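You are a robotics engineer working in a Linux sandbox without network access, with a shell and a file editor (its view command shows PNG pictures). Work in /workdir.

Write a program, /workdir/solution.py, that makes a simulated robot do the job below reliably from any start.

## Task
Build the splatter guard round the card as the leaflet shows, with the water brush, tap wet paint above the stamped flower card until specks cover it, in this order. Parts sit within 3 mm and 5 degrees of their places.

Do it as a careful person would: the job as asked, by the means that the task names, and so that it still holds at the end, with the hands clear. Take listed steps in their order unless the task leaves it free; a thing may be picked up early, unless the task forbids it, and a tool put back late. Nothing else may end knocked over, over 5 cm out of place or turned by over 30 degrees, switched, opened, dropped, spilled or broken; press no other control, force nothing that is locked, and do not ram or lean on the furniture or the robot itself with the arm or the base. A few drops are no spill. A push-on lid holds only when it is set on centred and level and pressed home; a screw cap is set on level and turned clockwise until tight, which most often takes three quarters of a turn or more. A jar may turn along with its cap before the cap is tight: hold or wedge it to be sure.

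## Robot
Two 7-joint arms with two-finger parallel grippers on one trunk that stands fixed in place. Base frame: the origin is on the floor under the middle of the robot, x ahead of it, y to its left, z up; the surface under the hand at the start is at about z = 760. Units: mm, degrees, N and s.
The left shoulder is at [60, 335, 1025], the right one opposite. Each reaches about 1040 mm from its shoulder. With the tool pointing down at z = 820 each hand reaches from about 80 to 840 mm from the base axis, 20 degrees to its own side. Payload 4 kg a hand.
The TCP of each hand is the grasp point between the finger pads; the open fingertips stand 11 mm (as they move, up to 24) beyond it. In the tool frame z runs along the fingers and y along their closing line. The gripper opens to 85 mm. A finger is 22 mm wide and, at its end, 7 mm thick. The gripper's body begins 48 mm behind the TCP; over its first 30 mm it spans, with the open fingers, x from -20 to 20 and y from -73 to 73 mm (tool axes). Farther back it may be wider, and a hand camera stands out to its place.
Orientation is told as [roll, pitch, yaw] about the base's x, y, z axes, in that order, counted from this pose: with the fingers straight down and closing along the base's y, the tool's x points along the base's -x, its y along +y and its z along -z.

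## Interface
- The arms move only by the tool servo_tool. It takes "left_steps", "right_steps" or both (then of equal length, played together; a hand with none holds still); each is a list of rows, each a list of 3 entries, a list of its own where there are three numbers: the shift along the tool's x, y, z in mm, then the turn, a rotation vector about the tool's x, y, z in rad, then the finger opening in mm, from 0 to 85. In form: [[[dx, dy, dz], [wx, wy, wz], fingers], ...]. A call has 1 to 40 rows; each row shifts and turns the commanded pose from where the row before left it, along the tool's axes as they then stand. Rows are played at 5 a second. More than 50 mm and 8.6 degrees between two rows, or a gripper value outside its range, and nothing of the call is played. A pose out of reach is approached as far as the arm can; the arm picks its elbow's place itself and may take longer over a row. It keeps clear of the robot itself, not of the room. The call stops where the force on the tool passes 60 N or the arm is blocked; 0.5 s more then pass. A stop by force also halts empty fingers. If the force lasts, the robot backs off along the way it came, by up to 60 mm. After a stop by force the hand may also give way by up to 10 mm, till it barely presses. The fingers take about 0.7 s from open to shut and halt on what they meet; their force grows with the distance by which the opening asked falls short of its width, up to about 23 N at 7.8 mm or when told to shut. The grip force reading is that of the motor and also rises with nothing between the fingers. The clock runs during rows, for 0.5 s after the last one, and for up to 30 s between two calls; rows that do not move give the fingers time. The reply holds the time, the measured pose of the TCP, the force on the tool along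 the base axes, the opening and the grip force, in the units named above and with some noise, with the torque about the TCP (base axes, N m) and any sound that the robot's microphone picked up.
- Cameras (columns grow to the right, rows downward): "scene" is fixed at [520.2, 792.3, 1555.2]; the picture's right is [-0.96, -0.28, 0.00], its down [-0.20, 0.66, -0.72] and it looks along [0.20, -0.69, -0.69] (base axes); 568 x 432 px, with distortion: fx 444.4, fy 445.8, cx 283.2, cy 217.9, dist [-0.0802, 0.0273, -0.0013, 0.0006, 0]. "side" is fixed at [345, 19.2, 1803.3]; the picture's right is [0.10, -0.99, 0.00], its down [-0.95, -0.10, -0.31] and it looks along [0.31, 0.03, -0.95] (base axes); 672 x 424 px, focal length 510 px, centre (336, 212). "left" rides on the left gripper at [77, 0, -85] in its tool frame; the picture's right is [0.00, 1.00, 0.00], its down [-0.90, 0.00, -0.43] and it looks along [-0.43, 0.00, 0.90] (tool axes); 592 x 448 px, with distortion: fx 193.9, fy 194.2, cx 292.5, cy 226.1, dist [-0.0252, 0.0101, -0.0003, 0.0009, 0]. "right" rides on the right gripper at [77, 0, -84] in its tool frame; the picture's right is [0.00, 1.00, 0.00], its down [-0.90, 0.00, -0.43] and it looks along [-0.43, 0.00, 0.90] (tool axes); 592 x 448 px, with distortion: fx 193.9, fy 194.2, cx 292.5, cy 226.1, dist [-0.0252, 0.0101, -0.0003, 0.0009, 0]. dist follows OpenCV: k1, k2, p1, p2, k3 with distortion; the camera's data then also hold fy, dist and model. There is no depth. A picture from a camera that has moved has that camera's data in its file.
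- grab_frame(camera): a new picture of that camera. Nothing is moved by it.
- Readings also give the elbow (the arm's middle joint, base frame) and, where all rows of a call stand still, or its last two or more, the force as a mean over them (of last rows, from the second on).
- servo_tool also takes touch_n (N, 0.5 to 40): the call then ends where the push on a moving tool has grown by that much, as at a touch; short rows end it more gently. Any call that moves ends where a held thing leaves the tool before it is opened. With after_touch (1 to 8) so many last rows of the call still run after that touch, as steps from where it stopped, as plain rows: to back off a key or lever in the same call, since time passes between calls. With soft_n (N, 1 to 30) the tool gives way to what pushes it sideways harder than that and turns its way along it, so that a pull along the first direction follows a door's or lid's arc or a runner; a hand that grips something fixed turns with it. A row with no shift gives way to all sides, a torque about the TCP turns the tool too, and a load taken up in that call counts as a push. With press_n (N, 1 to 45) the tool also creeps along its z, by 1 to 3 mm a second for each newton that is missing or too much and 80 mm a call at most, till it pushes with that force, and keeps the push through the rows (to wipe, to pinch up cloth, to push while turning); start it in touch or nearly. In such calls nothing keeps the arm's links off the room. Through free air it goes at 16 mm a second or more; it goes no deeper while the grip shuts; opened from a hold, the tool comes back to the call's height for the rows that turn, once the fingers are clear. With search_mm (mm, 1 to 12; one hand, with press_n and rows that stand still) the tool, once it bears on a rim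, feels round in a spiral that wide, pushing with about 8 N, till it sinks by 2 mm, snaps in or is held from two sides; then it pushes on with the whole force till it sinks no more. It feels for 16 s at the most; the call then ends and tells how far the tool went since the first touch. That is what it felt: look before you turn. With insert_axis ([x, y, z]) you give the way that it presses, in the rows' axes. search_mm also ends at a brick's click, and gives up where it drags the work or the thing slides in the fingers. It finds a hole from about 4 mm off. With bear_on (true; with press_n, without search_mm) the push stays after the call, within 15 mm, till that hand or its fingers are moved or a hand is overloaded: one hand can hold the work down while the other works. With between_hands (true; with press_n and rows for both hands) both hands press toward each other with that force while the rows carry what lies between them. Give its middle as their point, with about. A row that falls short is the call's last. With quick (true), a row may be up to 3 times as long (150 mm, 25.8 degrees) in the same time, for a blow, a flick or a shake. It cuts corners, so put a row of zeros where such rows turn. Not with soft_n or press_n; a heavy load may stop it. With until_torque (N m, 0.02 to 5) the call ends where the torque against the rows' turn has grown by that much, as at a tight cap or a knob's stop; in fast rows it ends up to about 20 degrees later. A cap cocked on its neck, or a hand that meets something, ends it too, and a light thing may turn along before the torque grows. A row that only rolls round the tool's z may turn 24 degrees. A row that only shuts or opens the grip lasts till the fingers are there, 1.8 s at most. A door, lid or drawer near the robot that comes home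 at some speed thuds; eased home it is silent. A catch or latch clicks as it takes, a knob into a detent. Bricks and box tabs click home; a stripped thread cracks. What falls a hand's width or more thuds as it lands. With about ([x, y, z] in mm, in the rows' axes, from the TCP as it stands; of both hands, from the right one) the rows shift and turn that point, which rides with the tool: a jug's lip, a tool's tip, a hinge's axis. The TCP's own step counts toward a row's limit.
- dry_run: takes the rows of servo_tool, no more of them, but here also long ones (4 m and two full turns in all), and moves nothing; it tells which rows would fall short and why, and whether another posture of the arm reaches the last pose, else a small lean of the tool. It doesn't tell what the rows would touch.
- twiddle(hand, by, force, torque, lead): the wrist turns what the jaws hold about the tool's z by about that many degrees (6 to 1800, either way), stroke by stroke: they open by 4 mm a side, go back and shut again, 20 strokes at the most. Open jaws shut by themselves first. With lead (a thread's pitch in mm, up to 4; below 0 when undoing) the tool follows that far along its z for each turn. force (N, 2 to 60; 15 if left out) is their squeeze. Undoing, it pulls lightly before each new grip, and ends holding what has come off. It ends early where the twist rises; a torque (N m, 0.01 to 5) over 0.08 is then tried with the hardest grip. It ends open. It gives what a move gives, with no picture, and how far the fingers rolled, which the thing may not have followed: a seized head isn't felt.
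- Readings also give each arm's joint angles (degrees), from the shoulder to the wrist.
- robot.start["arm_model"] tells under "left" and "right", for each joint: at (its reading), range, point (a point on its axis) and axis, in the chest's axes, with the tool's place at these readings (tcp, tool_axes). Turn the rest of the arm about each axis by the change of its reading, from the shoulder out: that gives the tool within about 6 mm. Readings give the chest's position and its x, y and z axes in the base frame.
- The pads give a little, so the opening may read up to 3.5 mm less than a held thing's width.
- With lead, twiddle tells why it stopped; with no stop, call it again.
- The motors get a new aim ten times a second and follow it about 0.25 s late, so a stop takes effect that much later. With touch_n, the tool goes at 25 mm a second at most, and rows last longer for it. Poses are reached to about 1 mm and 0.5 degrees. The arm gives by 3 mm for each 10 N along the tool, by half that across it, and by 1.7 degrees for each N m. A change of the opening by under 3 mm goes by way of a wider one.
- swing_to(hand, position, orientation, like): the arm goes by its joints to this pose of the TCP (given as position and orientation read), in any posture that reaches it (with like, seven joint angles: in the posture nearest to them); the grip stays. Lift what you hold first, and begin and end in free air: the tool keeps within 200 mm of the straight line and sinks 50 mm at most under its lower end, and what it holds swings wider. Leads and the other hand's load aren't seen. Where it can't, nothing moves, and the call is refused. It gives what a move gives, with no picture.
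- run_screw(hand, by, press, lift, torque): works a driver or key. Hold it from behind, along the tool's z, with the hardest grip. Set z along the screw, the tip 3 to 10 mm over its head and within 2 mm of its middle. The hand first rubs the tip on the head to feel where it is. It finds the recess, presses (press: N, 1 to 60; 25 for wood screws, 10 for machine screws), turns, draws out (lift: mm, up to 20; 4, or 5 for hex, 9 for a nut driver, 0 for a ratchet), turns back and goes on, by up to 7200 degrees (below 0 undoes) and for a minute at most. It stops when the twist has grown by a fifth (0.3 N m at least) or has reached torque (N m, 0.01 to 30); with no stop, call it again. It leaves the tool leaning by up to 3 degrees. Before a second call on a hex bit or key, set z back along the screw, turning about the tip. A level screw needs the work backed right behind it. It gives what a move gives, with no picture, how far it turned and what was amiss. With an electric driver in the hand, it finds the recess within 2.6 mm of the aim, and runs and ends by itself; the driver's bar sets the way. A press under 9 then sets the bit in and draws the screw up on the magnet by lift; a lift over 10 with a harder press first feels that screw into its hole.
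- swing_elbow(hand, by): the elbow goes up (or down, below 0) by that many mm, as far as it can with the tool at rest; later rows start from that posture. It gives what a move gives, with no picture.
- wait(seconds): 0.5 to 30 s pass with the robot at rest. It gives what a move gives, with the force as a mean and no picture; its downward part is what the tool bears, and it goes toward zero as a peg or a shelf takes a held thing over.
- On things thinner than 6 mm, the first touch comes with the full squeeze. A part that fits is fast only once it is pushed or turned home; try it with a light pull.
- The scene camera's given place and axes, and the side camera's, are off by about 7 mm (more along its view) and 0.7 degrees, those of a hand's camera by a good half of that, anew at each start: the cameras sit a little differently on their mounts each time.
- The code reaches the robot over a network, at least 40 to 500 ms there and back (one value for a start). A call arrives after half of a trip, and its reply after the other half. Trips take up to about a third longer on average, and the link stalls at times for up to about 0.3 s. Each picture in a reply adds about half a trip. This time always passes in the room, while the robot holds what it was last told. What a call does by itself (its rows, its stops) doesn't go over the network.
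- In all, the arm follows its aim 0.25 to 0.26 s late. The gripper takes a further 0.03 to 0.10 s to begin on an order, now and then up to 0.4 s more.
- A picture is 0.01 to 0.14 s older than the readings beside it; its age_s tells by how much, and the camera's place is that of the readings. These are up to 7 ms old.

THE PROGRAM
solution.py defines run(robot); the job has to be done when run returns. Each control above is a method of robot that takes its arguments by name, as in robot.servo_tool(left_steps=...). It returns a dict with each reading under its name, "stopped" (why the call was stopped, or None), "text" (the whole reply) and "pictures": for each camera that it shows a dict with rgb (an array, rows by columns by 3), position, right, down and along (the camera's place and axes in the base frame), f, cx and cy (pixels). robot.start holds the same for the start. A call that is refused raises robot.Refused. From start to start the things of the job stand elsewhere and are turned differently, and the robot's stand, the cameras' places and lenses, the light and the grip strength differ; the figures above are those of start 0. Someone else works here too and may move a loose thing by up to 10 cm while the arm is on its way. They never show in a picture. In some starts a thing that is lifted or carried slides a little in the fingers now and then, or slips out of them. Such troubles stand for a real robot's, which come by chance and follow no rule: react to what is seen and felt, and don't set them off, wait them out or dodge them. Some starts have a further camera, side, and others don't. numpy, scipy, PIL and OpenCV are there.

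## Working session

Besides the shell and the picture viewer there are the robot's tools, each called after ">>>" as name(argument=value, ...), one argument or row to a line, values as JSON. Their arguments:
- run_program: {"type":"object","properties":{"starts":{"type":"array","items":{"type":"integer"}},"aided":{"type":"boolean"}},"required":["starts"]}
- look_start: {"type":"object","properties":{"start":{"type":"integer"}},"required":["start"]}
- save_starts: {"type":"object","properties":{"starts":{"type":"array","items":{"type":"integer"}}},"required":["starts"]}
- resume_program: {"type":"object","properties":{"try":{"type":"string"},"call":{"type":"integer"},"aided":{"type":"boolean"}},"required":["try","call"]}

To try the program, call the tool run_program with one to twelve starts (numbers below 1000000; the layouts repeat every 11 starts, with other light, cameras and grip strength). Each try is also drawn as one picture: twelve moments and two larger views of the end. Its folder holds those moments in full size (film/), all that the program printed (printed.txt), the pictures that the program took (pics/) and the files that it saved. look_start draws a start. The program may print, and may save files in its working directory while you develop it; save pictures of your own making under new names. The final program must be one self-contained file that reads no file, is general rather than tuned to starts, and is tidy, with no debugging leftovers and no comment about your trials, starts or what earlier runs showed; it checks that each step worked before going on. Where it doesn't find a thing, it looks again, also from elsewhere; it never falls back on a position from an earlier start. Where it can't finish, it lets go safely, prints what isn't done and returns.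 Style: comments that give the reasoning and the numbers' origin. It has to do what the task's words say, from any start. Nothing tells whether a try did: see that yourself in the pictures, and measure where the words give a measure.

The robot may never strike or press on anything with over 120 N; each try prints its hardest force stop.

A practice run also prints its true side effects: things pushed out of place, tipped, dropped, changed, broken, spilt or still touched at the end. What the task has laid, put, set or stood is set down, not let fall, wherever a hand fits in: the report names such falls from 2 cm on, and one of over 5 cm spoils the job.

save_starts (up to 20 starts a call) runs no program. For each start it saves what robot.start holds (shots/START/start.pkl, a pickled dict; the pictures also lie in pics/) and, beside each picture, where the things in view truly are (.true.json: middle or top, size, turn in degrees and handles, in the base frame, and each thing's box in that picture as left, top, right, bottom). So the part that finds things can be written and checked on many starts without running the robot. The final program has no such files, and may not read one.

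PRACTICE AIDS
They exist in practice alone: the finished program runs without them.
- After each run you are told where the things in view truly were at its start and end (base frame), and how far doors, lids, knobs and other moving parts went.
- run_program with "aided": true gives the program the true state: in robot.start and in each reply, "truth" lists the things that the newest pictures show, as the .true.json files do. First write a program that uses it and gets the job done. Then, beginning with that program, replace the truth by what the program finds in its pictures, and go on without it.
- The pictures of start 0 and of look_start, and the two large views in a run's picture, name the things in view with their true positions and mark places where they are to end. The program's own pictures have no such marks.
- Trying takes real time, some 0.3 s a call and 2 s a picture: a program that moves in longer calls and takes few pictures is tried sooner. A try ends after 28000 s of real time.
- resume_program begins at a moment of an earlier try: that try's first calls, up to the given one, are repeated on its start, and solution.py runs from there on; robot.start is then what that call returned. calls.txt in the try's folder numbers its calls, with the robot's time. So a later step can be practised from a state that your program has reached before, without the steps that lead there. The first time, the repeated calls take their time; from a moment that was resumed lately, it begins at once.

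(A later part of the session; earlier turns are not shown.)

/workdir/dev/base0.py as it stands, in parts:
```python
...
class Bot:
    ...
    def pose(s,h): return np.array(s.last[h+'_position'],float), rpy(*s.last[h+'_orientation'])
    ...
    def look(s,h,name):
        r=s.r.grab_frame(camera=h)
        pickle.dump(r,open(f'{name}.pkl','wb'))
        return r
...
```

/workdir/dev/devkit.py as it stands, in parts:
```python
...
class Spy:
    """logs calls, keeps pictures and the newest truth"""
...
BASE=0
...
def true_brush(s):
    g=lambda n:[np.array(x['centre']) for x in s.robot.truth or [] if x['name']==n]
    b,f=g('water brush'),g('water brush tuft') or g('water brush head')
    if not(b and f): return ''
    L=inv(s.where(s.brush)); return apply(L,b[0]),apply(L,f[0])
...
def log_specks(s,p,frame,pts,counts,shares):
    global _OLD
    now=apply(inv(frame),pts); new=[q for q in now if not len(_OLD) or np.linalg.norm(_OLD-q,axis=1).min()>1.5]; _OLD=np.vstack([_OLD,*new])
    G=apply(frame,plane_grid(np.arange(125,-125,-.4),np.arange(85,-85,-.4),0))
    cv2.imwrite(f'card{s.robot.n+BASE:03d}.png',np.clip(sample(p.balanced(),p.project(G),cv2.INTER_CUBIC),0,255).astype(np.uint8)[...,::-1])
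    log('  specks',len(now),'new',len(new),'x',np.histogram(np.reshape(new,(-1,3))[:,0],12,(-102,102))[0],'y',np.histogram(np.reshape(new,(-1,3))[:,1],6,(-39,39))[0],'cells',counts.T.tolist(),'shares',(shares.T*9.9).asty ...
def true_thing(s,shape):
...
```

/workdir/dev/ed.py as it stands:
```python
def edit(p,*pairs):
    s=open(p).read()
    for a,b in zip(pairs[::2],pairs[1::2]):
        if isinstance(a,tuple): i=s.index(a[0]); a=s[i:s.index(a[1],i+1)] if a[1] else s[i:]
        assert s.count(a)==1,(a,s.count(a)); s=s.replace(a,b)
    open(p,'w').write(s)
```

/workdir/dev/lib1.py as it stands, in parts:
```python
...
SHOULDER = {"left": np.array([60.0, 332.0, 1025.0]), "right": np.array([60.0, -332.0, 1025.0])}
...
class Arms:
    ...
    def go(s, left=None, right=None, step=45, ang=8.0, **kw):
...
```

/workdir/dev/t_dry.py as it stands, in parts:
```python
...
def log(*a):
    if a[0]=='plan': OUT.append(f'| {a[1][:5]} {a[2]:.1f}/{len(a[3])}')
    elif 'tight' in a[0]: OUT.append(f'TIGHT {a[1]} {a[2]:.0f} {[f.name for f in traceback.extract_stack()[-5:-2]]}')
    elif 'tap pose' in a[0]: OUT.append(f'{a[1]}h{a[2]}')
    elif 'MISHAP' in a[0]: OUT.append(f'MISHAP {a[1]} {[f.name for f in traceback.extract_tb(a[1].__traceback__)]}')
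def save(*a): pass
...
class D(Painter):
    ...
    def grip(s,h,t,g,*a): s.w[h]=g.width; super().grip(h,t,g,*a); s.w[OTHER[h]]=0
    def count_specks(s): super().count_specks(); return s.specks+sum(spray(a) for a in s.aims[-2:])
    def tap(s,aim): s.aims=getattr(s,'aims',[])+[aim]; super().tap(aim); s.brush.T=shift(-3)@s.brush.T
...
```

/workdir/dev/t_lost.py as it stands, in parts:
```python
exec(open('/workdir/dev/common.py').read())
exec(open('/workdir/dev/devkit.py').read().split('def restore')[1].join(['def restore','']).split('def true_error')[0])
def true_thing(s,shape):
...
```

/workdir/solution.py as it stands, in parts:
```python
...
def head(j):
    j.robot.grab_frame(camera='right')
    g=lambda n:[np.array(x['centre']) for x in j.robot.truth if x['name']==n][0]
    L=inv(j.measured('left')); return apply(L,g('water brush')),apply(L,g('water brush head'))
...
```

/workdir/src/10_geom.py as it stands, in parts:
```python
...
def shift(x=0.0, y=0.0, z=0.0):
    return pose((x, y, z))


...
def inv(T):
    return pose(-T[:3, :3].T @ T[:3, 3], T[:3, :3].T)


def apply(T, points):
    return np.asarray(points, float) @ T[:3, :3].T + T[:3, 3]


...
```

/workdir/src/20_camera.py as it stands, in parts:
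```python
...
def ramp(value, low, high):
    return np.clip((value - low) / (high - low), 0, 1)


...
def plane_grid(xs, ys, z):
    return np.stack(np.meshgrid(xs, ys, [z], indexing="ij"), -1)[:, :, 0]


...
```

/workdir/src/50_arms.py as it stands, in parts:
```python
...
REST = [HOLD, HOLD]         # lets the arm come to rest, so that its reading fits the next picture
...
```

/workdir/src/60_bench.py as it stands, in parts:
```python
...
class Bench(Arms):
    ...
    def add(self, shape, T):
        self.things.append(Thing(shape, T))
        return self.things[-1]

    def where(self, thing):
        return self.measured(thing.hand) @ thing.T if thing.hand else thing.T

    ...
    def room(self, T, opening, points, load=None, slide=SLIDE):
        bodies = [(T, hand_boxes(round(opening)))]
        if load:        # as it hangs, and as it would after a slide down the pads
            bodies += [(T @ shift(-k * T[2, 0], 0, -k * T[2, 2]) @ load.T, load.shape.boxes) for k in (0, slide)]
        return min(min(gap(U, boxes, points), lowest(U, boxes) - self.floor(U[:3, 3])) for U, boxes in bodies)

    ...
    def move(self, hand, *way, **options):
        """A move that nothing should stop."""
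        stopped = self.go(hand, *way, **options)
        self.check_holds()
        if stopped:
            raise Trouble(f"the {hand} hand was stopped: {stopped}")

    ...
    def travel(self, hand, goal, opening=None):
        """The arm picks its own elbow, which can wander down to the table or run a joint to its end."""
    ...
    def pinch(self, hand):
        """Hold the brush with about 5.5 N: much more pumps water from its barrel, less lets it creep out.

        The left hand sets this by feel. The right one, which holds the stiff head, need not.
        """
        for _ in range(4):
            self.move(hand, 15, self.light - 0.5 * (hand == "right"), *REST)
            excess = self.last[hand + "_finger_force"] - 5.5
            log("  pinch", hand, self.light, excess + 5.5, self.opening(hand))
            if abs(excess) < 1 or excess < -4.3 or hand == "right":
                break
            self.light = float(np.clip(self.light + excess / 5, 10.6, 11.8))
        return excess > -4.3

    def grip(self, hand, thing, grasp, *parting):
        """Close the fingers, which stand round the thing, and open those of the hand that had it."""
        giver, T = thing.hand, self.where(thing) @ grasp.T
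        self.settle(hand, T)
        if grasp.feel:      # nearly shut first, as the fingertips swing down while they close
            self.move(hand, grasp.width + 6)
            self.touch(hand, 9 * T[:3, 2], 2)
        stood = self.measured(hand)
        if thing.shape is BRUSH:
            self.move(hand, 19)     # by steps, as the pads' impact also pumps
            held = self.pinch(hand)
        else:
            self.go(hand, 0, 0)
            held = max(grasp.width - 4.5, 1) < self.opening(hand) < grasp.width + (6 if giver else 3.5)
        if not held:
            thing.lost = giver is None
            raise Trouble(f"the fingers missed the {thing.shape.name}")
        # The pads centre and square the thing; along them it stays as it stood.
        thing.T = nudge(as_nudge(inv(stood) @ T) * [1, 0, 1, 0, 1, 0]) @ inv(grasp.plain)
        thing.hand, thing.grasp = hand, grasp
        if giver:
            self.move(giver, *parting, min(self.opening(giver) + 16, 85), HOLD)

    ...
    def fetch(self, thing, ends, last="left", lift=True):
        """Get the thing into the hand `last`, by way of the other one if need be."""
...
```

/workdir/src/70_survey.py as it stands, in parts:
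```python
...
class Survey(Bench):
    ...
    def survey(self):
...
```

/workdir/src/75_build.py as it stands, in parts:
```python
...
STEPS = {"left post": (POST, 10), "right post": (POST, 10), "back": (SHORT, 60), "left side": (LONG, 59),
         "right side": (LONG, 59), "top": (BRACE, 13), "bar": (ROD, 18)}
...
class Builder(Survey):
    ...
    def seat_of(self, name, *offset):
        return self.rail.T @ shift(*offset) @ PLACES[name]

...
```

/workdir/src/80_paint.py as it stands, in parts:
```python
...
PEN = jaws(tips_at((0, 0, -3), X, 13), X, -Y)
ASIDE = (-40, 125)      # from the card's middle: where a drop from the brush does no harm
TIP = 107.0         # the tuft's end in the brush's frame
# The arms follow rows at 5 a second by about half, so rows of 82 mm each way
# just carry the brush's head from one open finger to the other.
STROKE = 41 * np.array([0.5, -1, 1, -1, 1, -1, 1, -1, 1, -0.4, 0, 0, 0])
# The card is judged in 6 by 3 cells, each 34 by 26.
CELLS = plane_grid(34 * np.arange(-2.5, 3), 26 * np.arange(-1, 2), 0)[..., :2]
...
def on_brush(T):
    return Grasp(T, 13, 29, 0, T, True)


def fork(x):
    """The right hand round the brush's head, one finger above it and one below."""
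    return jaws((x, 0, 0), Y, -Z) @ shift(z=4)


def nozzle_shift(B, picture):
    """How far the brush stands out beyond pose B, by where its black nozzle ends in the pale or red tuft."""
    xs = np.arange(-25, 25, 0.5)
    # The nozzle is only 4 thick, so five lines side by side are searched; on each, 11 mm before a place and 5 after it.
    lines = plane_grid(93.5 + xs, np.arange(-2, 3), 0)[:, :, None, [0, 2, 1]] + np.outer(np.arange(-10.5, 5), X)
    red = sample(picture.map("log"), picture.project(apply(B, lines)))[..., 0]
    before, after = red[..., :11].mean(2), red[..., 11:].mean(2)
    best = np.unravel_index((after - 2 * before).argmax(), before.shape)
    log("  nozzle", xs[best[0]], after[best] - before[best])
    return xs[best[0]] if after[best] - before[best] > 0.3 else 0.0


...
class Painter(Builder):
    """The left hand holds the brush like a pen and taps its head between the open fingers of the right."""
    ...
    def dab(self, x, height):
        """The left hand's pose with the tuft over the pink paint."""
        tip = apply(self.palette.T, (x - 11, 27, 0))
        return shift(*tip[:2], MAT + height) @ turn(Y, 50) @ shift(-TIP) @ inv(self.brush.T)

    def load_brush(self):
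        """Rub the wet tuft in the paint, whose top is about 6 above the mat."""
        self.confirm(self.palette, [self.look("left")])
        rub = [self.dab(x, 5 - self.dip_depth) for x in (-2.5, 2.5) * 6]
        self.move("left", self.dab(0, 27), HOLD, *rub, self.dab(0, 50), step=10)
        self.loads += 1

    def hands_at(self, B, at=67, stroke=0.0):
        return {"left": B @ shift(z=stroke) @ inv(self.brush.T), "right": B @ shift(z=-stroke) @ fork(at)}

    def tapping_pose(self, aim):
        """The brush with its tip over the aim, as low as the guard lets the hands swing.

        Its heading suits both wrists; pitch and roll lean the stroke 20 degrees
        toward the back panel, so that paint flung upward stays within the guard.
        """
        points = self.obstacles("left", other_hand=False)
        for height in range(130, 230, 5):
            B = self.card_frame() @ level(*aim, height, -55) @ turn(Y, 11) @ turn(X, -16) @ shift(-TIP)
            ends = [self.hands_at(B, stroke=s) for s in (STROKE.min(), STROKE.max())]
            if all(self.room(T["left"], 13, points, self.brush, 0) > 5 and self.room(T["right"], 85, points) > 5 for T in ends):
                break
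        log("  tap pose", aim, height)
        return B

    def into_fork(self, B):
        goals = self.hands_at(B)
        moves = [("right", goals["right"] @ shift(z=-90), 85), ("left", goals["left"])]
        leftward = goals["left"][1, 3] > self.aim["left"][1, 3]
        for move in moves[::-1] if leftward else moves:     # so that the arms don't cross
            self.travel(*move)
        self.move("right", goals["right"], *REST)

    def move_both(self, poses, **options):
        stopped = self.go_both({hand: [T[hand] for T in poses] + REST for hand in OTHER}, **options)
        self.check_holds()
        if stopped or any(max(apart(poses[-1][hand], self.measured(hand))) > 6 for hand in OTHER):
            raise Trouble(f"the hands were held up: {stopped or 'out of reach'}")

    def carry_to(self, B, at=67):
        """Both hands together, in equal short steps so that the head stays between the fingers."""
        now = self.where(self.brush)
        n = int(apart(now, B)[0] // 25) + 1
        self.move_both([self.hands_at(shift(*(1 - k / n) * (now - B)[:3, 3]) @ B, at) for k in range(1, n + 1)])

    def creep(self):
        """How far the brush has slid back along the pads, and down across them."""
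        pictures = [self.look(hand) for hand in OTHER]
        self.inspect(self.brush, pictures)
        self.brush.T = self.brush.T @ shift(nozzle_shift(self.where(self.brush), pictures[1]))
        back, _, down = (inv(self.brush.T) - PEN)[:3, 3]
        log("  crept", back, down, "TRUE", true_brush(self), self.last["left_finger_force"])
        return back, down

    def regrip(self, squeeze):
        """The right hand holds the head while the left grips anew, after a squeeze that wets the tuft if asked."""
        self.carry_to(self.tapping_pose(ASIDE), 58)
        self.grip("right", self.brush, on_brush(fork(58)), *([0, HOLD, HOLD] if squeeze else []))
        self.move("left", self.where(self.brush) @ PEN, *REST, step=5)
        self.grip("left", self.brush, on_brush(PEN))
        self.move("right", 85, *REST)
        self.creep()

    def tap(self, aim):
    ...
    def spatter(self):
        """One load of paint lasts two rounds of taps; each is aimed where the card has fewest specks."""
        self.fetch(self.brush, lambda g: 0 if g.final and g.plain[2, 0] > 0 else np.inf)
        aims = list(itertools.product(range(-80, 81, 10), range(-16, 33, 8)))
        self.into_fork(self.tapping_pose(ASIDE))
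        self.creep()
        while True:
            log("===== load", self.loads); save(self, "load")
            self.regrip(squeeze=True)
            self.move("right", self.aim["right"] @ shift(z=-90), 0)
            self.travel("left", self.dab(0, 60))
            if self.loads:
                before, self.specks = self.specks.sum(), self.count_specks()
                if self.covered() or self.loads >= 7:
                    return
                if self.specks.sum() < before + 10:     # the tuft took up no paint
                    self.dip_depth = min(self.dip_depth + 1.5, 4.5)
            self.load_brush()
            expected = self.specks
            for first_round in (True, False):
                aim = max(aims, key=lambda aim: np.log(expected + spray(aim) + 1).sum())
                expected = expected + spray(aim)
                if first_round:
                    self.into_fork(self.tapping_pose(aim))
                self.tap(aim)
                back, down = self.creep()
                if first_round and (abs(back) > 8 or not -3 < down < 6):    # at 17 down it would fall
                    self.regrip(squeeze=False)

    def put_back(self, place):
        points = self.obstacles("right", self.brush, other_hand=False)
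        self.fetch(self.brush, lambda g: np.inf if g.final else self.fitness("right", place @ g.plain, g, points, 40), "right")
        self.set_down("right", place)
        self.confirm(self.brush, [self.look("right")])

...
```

```bash
cd /workdir; sed -n '/===== put/,$p' runs/065_start121/log.txt | grep -v " pic \|SAVED\|right sees\|lined up\|  down\|^search\|^tumbled" | grep "^[^#]\|stopped" | sed "s/array//g;s/  */ /g;s/\.0\([],]\)/\1/g;s/'stopped': 'stopped in row \([0-9]*\) (\([a-z]*\) hand): the \([a-z]*\)[^']*'/\3 \1/" | cut -c1-175 | tail -n +8
```

```text
 refit brush [-0.05 -0.12 -0.01 0. -0. 0.22] 0.83 rival [(([ 0.14, -0.16, -0.35, 0. , -0.06, 0.24]), 0.89)]
 refit frame [ 2.39 0.49 0. -0. -0. 0.1 ] 0.46 rival [(([ 4.68, 0.3 , -0. , 0.01, -0.02, -1.6 ]), 0.78)]
 guard [ 4.73 0.33 -0.17 0.01 -0.04 -2.16] 0.81
 sits left post [-0.09 -0.37 0.37 0.16 -0.02 -0.13] 0.44 TRUE (([ 0.21, 0.06, -0.5 ]), -1, 0, [880, 279, 770])
 sits right post [ 0.46 -0.12 0.37 -0. -0.02 -0.12] 0.71 TRUE (([-0.21, -0.06, -0.5 ]), -3, 0, [880, 279, 770])
 sits back [-0. 0.14 -0.02 0.02 0.04 0.27] 0.95 TRUE (([-0.03, 1. , -0.5 ]), 88, 0, [880, 279, 770])
 sits left side [-1.04 -3.72 -0.26 -0.03 -0.58 1.37] 0.7 TRUE (([ 0.61, -4.78, -0.5 ]), 1, 0, [880, 279, 770])
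 sits right side [ 0.19 0.77 -0.11 -0.02 -0.26 -0.72] 0.81 TRUE (([-0.05, 2.1 , -0.5 ]), -3, 0, [880, 279, 770])
 sits top [ 0.39 0.07 -0.07 -0.3 0.11 -0.1 ] 0.97 TRUE (([-0.03, 1. , 0. ]), 88, 0, [880, 279, 770])
 sits bar [ 0.35 0.45 0.03 0.01 -0.03 0.93] 0.23 TRUE (([21.17, -7.55, 9.5 ]), -74, 96, [880, 279, 770])
 found 0.42 [884.9 430.5 776.2] rpy[ 0.1 -0.6 81.8] ('TRUE', [([721, 277, 832], -74, 96)])
 found 0.33 [742.1 273.6 791. ] rpy[ 4.5 2.7 66.8] ('TRUE', [([721, 277, 832], -74, 96)])
 found 0.35 [903.5 161.6 778.2] rpy[ 0.1 3.3 109.7] ('TRUE', [([721, 277, 832], -74, 96)])
 found 0.53 [897.1 476.2 768. ] rpy[-1. 0.5 84.3] ('TRUE', [([721, 277, 832], -74, 96)])
 refit card [ 0.28 -0.37 -0.01 -0. -0. 0.05] 0.98 rival []
card [743.4 278.6 763.6] rpy[ 0. -0. 0.5] [113.3 55.53 0.5 ]
===== left side
plan long panel 0.2 [('[-0.2 0. 37.1] rpy[180. -25. 0.]', 19)]
 refit long panel [ 0.88 -0.16 -0.02 0.01 -0. 0.55] 0.73 rival [(([ 2.14, -1.3 , -0.06, 0.01, 0. , 1.47]), 0.96)]
 guard [ 4.47 0.05 -0.19 0.01 -0.04 -2.01] 0.6
 refit long panel [ 0.16 0.07 0.78 -0.03 0.31 0.01] 0.68 rival [(([-6.2 , 0.2 , 0.75, -0.05, 0.27, -0.08]), 0.79)]
 guard [ 4.09 0.26 -0.2 0.01 -0.04 -2. ] 0.66
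 sits left side [ 2.18 -0.72 0.28 -0.09 0.37 0.38] 0.76 TRUE (([-8.56, -0.1 , -0.5 ]), -2, 0, [880, 279, 770])
MISHAP the long panel does not sit right
 guard [ 4.64 0.16 -0.21 0.01 -0.04 -2.22] 0.8
 sits left post [-0.48 0.23 0.38 0.08 -0.01 -0. ] 0.47 TRUE (([ 0.21, 0.06, -0.5 ]), -1, 0, [880, 279, 770])
 sits right post [ 0.56 -0.13 0.54 0.03 -0.21 -0.06] 0.72 TRUE (([-0.21, -0.06, -0.5 ]), -3, 0, [880, 279, 770])
 sits back [-0. 0.11 -0.02 0.01 0.01 0.07] 0.93 TRUE (([ 0.03, -1. , -0.5 ]), 88, 0, [880, 279, 770])
 sits right side [ 2.16 0.31 -0.21 -0.07 -0.4 -0.08] 0.8 TRUE (([ 0.99, 1.14, -0.5 ]), -2, 0, [880, 279, 770])
 sits top [ 0.36 -0.03 -0.16 -0.25 0.16 -0.12] 0.95 TRUE (([0., 0., 0.]), 88, 0, [880, 279, 770])
 refit card [-0.12 0.25 -0.03 0. -0. -0.02] 0.97 rival []
card [743.3 278.9 763.6] rpy[ 0. -0. 0.4] [113.36 55.32 0.52]
===== left side
plan long panel 0.2 [('[-0.2 0. 37.1] rpy[180. -25. 0.]', 19)]
 refit long panel [ 0.12 -0.08 -0. -0. -0. -0.06] 0.94 rival []
 guard [ 4.71 0.16 -0.23 0.01 -0.04 -2.08] 0.66
 refit long panel [ 0.18 0.08 0.58 -0.04 0.37 -0.01] 0.68 rival [(([-10.13, 0.21, 0.66, -0.03, -0.12, -0.06]), 0.77)]
 guard [ 4.26 0.19 -0.24 0.01 -0.04 -2.1 ] 0.68
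 sits left side [-0.77 -1.41 0.95 0.15 0.59 0.45] 0.76 TRUE (([-11.56, -0.2 , 0.5 ]), -2, 1, [880, 279, 770])
===== right side
plan long panel 0.2 [('[-0.2 0. 37.1] rpy[180. -25. 0.]', 19)]
 refit long panel [ 0.06 0.06 -0. -0.05 0. -0.15] 0.94 rival []
 guard [ 4.82 -0.12 -0.26 0.01 -0.04 -2.11] 0.69
 refit long panel [-0.27 0.07 -0.2 -0.03 -0.37 0.01] 0.75 rival []
 guard [ 4.77 0.14 -0.26 0.01 -0.04 -2.02] 0.76
 sits right side [-0.55 -0.7 -0.59 0.34 -0.72 0.32] 0.8 TRUE (([-1.94, -0.97, -0.5 ]), -2, 0, [880, 279, 770])
===== bar
MISHAP no hand can get at the rod
 found 0.89 [765.8 277.9 840.8] rpy[ 3.2 -0.1 106.4] ('TRUE', [([766, 278, 841], 17, 90)])
 guard [ 4.48 0.17 -0.27 0.01 -0.04 -2.11] 0.82
 sits left post [ 0.22 0.19 0.38 -0.05 0.23 -0.19] 0.72 TRUE (([ 0.21, 0.06, -0.5 ]), -1, 0, [880, 279, 770])
 sits right post [ 0.47 0.05 0.36 0.04 -0.04 0.8 ] 0.73 TRUE (([-0.21, -0.06, -0.5 ]), -1, 0, [880, 279, 770])
 sits back [-0. 0.1 -0. 0.01 0.03 0.26] 0.94 TRUE (([ 0.03, -1. , -0.5 ]), 88, 0, [880, 279, 770])
 sits top [ 0.54 -0. -0.15 -0.47 0.09 -0.07] 0.97 TRUE (([0., 0., 0.]), 88, 0, [880, 279, 770])
 sits left side [-0.21 -0.5 0.74 0.87 0.02 0.38] 0.67 TRUE (([-11.56, -0.2 , 0.5 ]), -2, 1, [880, 279, 770])
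 sits right side [-1.06 -1.02 -0.11 -0.07 -0.29 0.45] 0.77 TRUE (([-1.94, -0.97, -0.5 ]), -2, 0, [880, 279, 770])
 refit card [-0.16 0.18 0.02 0. -0. 0.08] 1.0 rival []
card [743.2 279. 763.6] rpy[ 0. -0. 0.5] [113.36 54.81 0.59]
===== bar
plan rod 0.1 [('[ 0. 12.1 7. ] rpy[-120. 0. -180.]', 26)]
 refit rod [-0.33 -0.67 0.04 0. 0.01 0.07] 0.94 rival []
 guard [ 4.75 -0.57 -0.28 0.01 -0.05 -1.93] 0.83
 refit rod [ 0.56 -0.12 -0.25 -0. 0.48 0. ] 0.83 rival []
 peck 0 0 [ 1.06 0.59 -5.46]
#611 t1309.5 L4 [700.9, 284.1, 844.7] F[1.1, -0.4, 1.2] w9.6 {'touch_n': 5.0} {force 4} 
MISHAP the rod sticks
===== bar
plan rod 0.1 [('[-0.8 0.1 13.9] rpy[180. 0.3 180. ]', 26)]
 guard [ 4.82 -0.65 -0.28 0.02 -0.05 -1.91] 0.8
 refit rod [-1.16 -0.06 -1.53 -0. -0.96 0.01] 0.7 rival [(([-0.7 , -0.1 , 2.28, 0. , -7.54, -0.08]), 0.81)]
 peck 0 0 [-0.68 0.17 -7.36]
 guard [ 4.79 -0.49 -0.28 0.02 -0.05 -1.64] 0.74
 refit rod [ 0.05 -0.05 -1.42 -0. -0.81 0.01] 0.78 rival []
 guard [ 5.29 -0.65 -0.28 0.02 -0.06 -1.98] 0.8
 sits bar [ 0.04 0.82 0.54 0. -0.28 0.56] 0.68 TRUE (([-0.06, -1.28, 9.5 ]), 34, 96, [880, 279, 770])
 guard [ 4.53 -0.02 -0.29 0.02 -0.06 -2.14] 0.84
 sits left post [-0.21 -0.17 0.44 -0.26 -0.07 -0.22] 0.73 TRUE (([ 0.21, 0.06, -0.5 ]), -1, 0, [880, 279, 770])
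 sits right post [ 0.62 0.26 0.54 0.18 -0.19 0.86] 0.72 TRUE (([-0.21, -0.06, -0.5 ]), -1, 0, [880, 279, 770])
 sits back [ 0. -0.05 0.01 -0.01 0.05 0.41] 0.98 TRUE (([ 0.03, -1. , -0.5 ]), 88, 0, [880, 279, 770])
 sits top [ 0.57 -0.11 -0.28 -0.43 0.26 -0.19] 0.94 TRUE (([0., 0., 0.]), 88, 0, [880, 279, 770])
 sits left side [-0.79 -0.32 0.1 1.56 -0.03 0.26] 0.67 TRUE (([-12.52, -1.24, 0.5 ]), -2, 1, [880, 279, 770])
 sits right side [-0.16 -1.02 -0.16 0.01 -0.34 0.8 ] 0.8 TRUE (([-0.94, -0.93, -0.5 ]), -2, 0, [880, 279, 770])
 sits bar [-0.7 1.79 0.82 0.1 0.38 1.69] 0.71 TRUE (([-0.06, -1.28, 9.5 ]), 34, 96, [880, 279, 770])
 refit card [ 0.17 -0.12 -0.02 -0. 0. -0.03] 1.0 rival []
card [743.3 278.9 763.6] rpy[ 0. -0. 0.5] [113.25 54.85 0.66]
```

```bash
cd /workdir; cat dev/ed.py; rm -rf old/src_b; cp -r src old/src_b; python3 - <<'E'
exec(open('dev/ed.py').read())
edit('src/60_bench.py',
"""            self.move(hand, 15, self.light - 0.5 * (hand == "right"), *REST)""",
"""            self.go(hand, 15, self.light - (hand == "right"), *REST)""",
"10.6, 11.8","10.3, 11.8",
"The left hand sets this by feel. The right one, which holds the stiff head, need not.",
"The left hand sets this by feel. The right one holds the stiff head, which is 1 mm thinner.",
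"def grip(self, hand, thing, grasp, *parting):","def grip(self, hand, thing, grasp):",
"self.move(giver, *parting, min(","self.move(giver, min(")
s=open('src/80_paint.py').read()
a=s.index('# The arms follow rows'); b=s.index('# The card is judged')
s=s[:a]+'''# The arms follow rows at 5 a second by about two thirds, so 82 mm each way knock
# the brush's head smartly on one open finger and on the other, 36 from the middle.
STROKE = 82 * np.array([0.5, -1, 1, -1, 1, -1, 1, -1, 1, -0.4, 0, 0, 0])
KNOCK, CLAMP = 69, 58       # where along the brush the right hand taps its head, and where it holds it
'''+s[b:]
s=s.replace('''    """How far the brush stands out beyond pose B, by where its black nozzle ends in the pale or red tuft."""''','''    """How far the brush stands out beyond pose B, by where its black nozzle ends in the tuft; nan if not seen."""''')
s=s.replace("> 0.3 else 0.0","> 0.3 else np.nan")
a=s.index('    def hands_at'); b=s.index('    def tapping_pose')
s=s[:a]+'''    def hands_at(self, B, at=KNOCK, stroke=0.0):
        """Both hands' poses for the brush at B, with the fork that much lower than the brush's head."""
        poses = {"left": B @ inv(self.brush.T), "right": B @ fork(at)}
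        # Shaken hard at full stretch, the right arm sinks; there the left one does more of the stroke.
        share = 0.5 - 0.25 * ramp(np.linalg.norm(poses["right"][:3, 3] - SHOULDER["right"]), 820, 970)
        for hand, way in (("left", (1 - share) * stroke * B[:3, 2]), ("right", -share * stroke * B[:3, 2])):
            # Each arm swings from its shoulder, as a nearly straight wrist can't keep up.
            T, arm = poses[hand], poses[hand][:3, 3] - SHOULDER[hand]
            poses[hand] = pose(T[:3, 3] + way, Rotation.from_rotvec(np.cross(arm, way) / (arm @ arm)).as_matrix() @ T[:3, :3])
        return poses

'''+s[b:]
a=s.index('            ends = [self.hands_at'); b=s.index('                break\n        log("  tap pose"')
s=s[:a]+'''            sweep = (self.hands_at(B, stroke=s) for s in STROKE.max() * np.linspace(0.85, -0.85, 7))
            if all(self.room(T["right"], 85, points) > 18 < self.room(T["left"], 13, points, self.brush, 0) for T in sweep):
'''+s[b:]
s=s.replace("def carry_to(self, B, at=67)","def carry_to(self, B, at=KNOCK)")
a=s.index('    def creep'); b=s.index('    def count_specks')
s=s[:a]+'''    def regrip(self, squeeze=False):
        """The right hand holds the head, which sets the brush straight, while the left grips it anew."""
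        self.carry_to(self.tapping_pose(ASIDE), CLAMP)
        self.grip("right", self.brush, on_brush(fork(CLAMP)))
        self.brush.T = self.brush.T @ shift(np.nan_to_num(nozzle_shift(self.where(self.brush), self.look("right"))))
        log("  held", true_brush(self))
        self.move("left", self.where(self.brush) @ PEN, *REST, step=5)
        if squeeze:     # the full grip on the barrel wets the tuft
            self.move("left", 0, *REST, 19)
        self.grip("left", self.brush, on_brush(PEN))
        self.move("right", 85, *REST)

    def tap(self, aim):
        B = self.tapping_pose(aim)
        self.carry_to(B)
        # If the brush has slid, a knock on its soft barrel would pump a blot onto the card.
        if not abs(nozzle_shift(self.where(self.brush), self.look("right"))) < 6:
            self.regrip()
            self.carry_to(B)
        log("  before", true_brush(self), self.last["left_finger_force"])
        self.move_both([self.hands_at(B, stroke=s) for s in STROKE], quick=True, step=149, swing=25)
        log("  after", self.last["left_finger_force"], self.look("right") and true_brush(self))

'''+s[b:]
a=s.index('        self.creep()\n        while True'); s=s.replace('        self.creep()\n        while True','        while True')
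a=s.index('                if first_round:\n                    self.into_fork'); b=s.index('    def put_back')
s=s[:a]+'''                if first_round:
                    self.into_fork(self.tapping_pose(aim))
                else:       # a round can work the brush 10 down the pads, and at 17 it would fall
                    self.regrip()
                self.tap(aim)

'''+s[b:]
open('src/80_paint.py','w').write(s)
E
grep -n "def ramp" -A3 src/*.py
cat > dev/main_x.py <<'E'
import traceback
def run(robot):
    j=Painter(Spy(robot)); rng=np.random.default_rng(int(os.getcwd().split('start')[-1]))
    try:
        j.survey()
        for name,(shape,_) in STEPS.items(): j.add(shape,j.seat_of(name))
        virtual=j.things[-7:]; old=j.screens; j.screens=lambda *b: old(*b,*virtual)
        j.fetch(j.brush,lambda g:0 if g.final and g.plain[2,0]>0 else np.inf)
        xs=list(rng.permutation([-75,-55,-20,10,45,80]))+list(rng.permutation([-65,0,70]))
        for load in range(3):
            for rnd in range(3):
                aim=(int(xs.pop(0)),12)
                j.into_fork(j.tapping_pose(ASIDE)); j.regrip(rnd==0)
                if rnd==0:
                    j.move("right", j.aim["right"] @ shift(z=-90)); j.travel("left", j.dab(0, 60)); j.load_brush(); j.into_fork(j.tapping_pose(aim))
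                log('ROUND',rnd,aim); j.tap(aim)
                j.move("right", j.aim["right"] @ shift(z=-90), 0); j.travel('left',j.hands_at(j.tapping_pose(ASIDE))['left']); j.count_specks()
    except Exception: log(traceback.format_exc())
E
python3 - <<'E'
exec(open('/workdir/dev/ed.py').read())
edit('/workdir/dev/devkit.py',"""'x',np.histogram(np.reshape(new,(-1,3))[:,0],12,(-102,102))[0],'y',np.histogram(np.reshape(new,(-1,3))[:,1],6,(-39,39))[0],""",
"""'mid',np.median(np.reshape(new or [[0,0,0]],(-1,3)),0)[:2].round(),'sd',np.std(np.reshape(new or [[0,0,0]],(-1,3)),0)[:2].round(),""",
"""    G=apply(frame,plane_grid(np.arange(125""","""    np.save(f'new{s.robot.n+BASE:03d}.npy',np.reshape(new,(-1,3)))
    G=apply(frame,plane_grid(np.arange(125""")
E
dev/mk.sh dev/main_x.py; python3 dev/lint.py | grep -v unused; cat dev/t_dry.py | cut -c1-200
```

```text
def edit(p,*pairs):
    s=open(p).read()
    for a,b in zip(pairs[::2],pairs[1::2]):
        if isinstance(a,tuple): i=s.index(a[0]); a=s[i:s.index(a[1],i+1)] if a[1] else s[i:]
        assert s.count(a)==1,(a,s.count(a)); s=s.replace(a,b)
    open(p,'w').write(s)
src/20_camera.py:156:def ramp(value, low, high):
src/20_camera.py-157-    return np.clip((value - low) / (high - low), 0, 1)
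src/20_camera.py-158-
src/20_camera.py-159-
unknown self attrs {'HEADINGS'}
exec(open('/workdir/dev/common.py').read())
import traceback
sh={x.name:x for x in list(globals().values()) if isinstance(x,Shape)}
OUT=[]
def log(*a):
    if a[0]=='plan': OUT.append(f'| {a[1][:5]} {a[2]:.1f}/{len(a[3])}')
    elif 'tight' in a[0]: OUT.append(f'TIGHT {a[1]} {a[2]:.0f} {[f.name for f in traceback.extract_stack()[-5:-2]]}')
    elif 'tap pose' in a[0]: OUT.append(f'{a[1]}h{a[2]}')
    elif 'MISHAP' in a[0]: OUT.append(f'MISHAP {a[1]} {[f.name for f in traceback.extract_tb(a[1].__traceback__)]}')
def save(*a): pass
true_error=true_thing=true_brush=log_specks=save
class R:
    class Refused(Exception): pass
    def __init__(s,read,pic): s.start=s.read=dict(read,stopped=None,text=''); s.pic=pic; s.T={h:readpose(read,h) for h in OTHER}; s.t=0; s.pics=0; s.worst=0
    def servo_tool(s,**k):
        r=s.read=dict(s.read)
        for h in OTHER:
            for d,w,g in k.get(h+'_steps',[]):
                assert np.linalg.norm(d)<=50*(3 if k.get('quick') else 1) and np.degrees(np.linalg.norm(w))<=8.6*(3 if k.get('quick') else 1)
                s.T[h]=s.T[h]@nudge(np.r_[d,np.degrees(w)]); r[h+'_gripper_width']=max(g,s.j.w[h])
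            q=strain(h,s.T[h])
            if q>1.0 and h+'_steps' in k and q>s.worst: s.worst=q; OUT.append(f'strain {h} {q:.1f}')
            r[h+'_position']=s.T[h][:3,3]; r[h+'_orientation']=Rotation.from_matrix(s.T[h][:3,:3]@np.diag([-1,1,-1.])).as_euler('xyz',degrees=True); r[h+'_finger_force']=5.3
            r[h+'_joint angles']=USUAL_POSTURE
        s.t+=1+.2*max(len(k.get(h+'_steps',[])) for h in OTHER)
        return r
    def grab_frame(s,camera): s.pics+=1; return {'pictures':{camera:s.pic}}
class D(Painter):
    w={'left':0,'right':0}
    def inspect(s,*a): pass
    confirm=inspect
    def resync(s,h): s.aim[h]=s.measured(h); s.twist[h]=unwound(h,s.aim[h])
    def see_guard(s): s.watch(); return [s.look(h) for h in OTHER]
    def sits(s,name,t,p): t.T=s.seat_of(name); s.robot.worst=0; return True
    def grip(s,h,t,g,*a): s.w[h]=g.width; super().grip(h,t,g,*a); s.w[OTHER[h]]=0
    def count_specks(s): super().count_specks(); return s.specks+sum(spray(a) for a in s.aims[-2:])
    def tap(s,aim): s.aims=getattr(s,'aims',[])+[aim]; super().tap(aim); s.brush.T=shift(-3)@s.brush.T
for n in map(int,sys.argv[1:]):
    d=pickle.load(open(sorted(glob.glob(f'/workdir/runs/052_start{n}/p*.pkl'))[-1],'rb'))
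    r=R(d['read'],list(d['pictures'].values())[0]); s=r.j=D(r); OUT.clear(); t0=time.time()
    for nm,T in pickle.load(open(f'/workdir/runs/052_start{n}/things.pkl','rb')): s.add(sh[nm],T)
    s.rail,s.card,s.palette,s.brush,s.board=s.things[:5]; s.home=s.rail.T=level(*s.rail.T[:2,3],777,0); s.add(LEAFLET,s.home@BEHIND_RAIL); s.brush.T=s.home@level(-166,-163,-7.5,180); s.palette.T=s.hom
    s.mishaps=s.checked=24
    try: s.build(); s.paint(); s.build()
    except Exception: print(traceback.format_exc()[-700:])
    print(n,' '.join(OUT),f'== {r.t:.0f}s {r.pics} pics cpu {time.time()-t0:.0f}',flush=True)
```

```bash
cd /workdir && ls && ls dev src && wc -l src/* && cat dev/mk.sh dev/main_x.py
```

```text
__pycache__
dev
old
pics
runs
shots
solution.py
src
start0
view
dev:
base0.py
br.py
cam0.py
card.py
cards.py
collect.py
common.py
devkit.py
ed.py
final.py
job_a.py
l.sh
lab.py
lib1.py
lint.py
m.sh
main_a.py
main_b.py
main_c.py
main_d.py
main_f.py
main_x.py
mk.sh
mont.py
mot1.py
pics.py
t1.py
t_br.py
t_cal.py
t_cal2.py
t_cal3.py
t_col.py
t_dim.py
t_dim2.py
t_dry.py
t_find.py
t_lost.py
t_noz.py
t_p2.py
t_pal.py
t_pen.py
t_plan.py
t_rail.py
t_z.py
track.py
truths.py
tuft.py
v.py

src:
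10_geom.py
20_camera.py
30_shape.py
35_search.py
40_parts.py
45_rests.py
50_arms.py
55_grasps.py
60_bench.py
70_survey.py
75_build.py
80_paint.py
90_run.py
   115 src/10_geom.py
   287 src/20_camera.py
   201 src/30_shape.py
    88 src/35_search.py
    91 src/40_parts.py
    35 src/45_rests.py
   169 src/50_arms.py
    89 src/55_grasps.py
   444 src/60_bench.py
   210 src/70_survey.py
   203 src/75_build.py
   205 src/80_paint.py
    16 src/90_run.py
  2153 total
#!/bin/sh
# mk.sh file... : dev build
cd /workdir; cat src/[1-9]*.py dev/devkit.py "$@" > solution.py; python3 -m py_compile solution.py
import traceback
def run(robot):
    j=Painter(Spy(robot)); rng=np.random.default_rng(int(os.getcwd().split('start')[-1]))
    try:
        j.survey()
        for name,(shape,_) in STEPS.items(): j.add(shape,j.seat_of(name))
        virtual=j.things[-7:]; old=j.screens; j.screens=lambda *b: old(*b,*virtual)
        j.fetch(j.brush,lambda g:0 if g.final and g.plain[2,0]>0 else np.inf)
        xs=list(rng.permutation([-75,-55,-20,10,45,80]))+list(rng.permutation([-65,0,70]))
        for load in range(3):
            for rnd in range(3):
                aim=(int(xs.pop(0)),12)
                j.into_fork(j.tapping_pose(ASIDE)); j.regrip(rnd==0)
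                if rnd==0:
                    j.move("right", j.aim["right"] @ shift(z=-90)); j.travel("left", j.dab(0, 60)); j.load_brush(); j.into_fork(j.tapping_pose(aim))
                log('ROUND',rnd,aim); j.tap(aim)
                j.move("right", j.aim["right"] @ shift(z=-90), 0); j.travel('left',j.hands_at(j.tapping_pose(ASIDE))['left']); j.count_specks()
    except Exception: log(traceback.format_exc())
```

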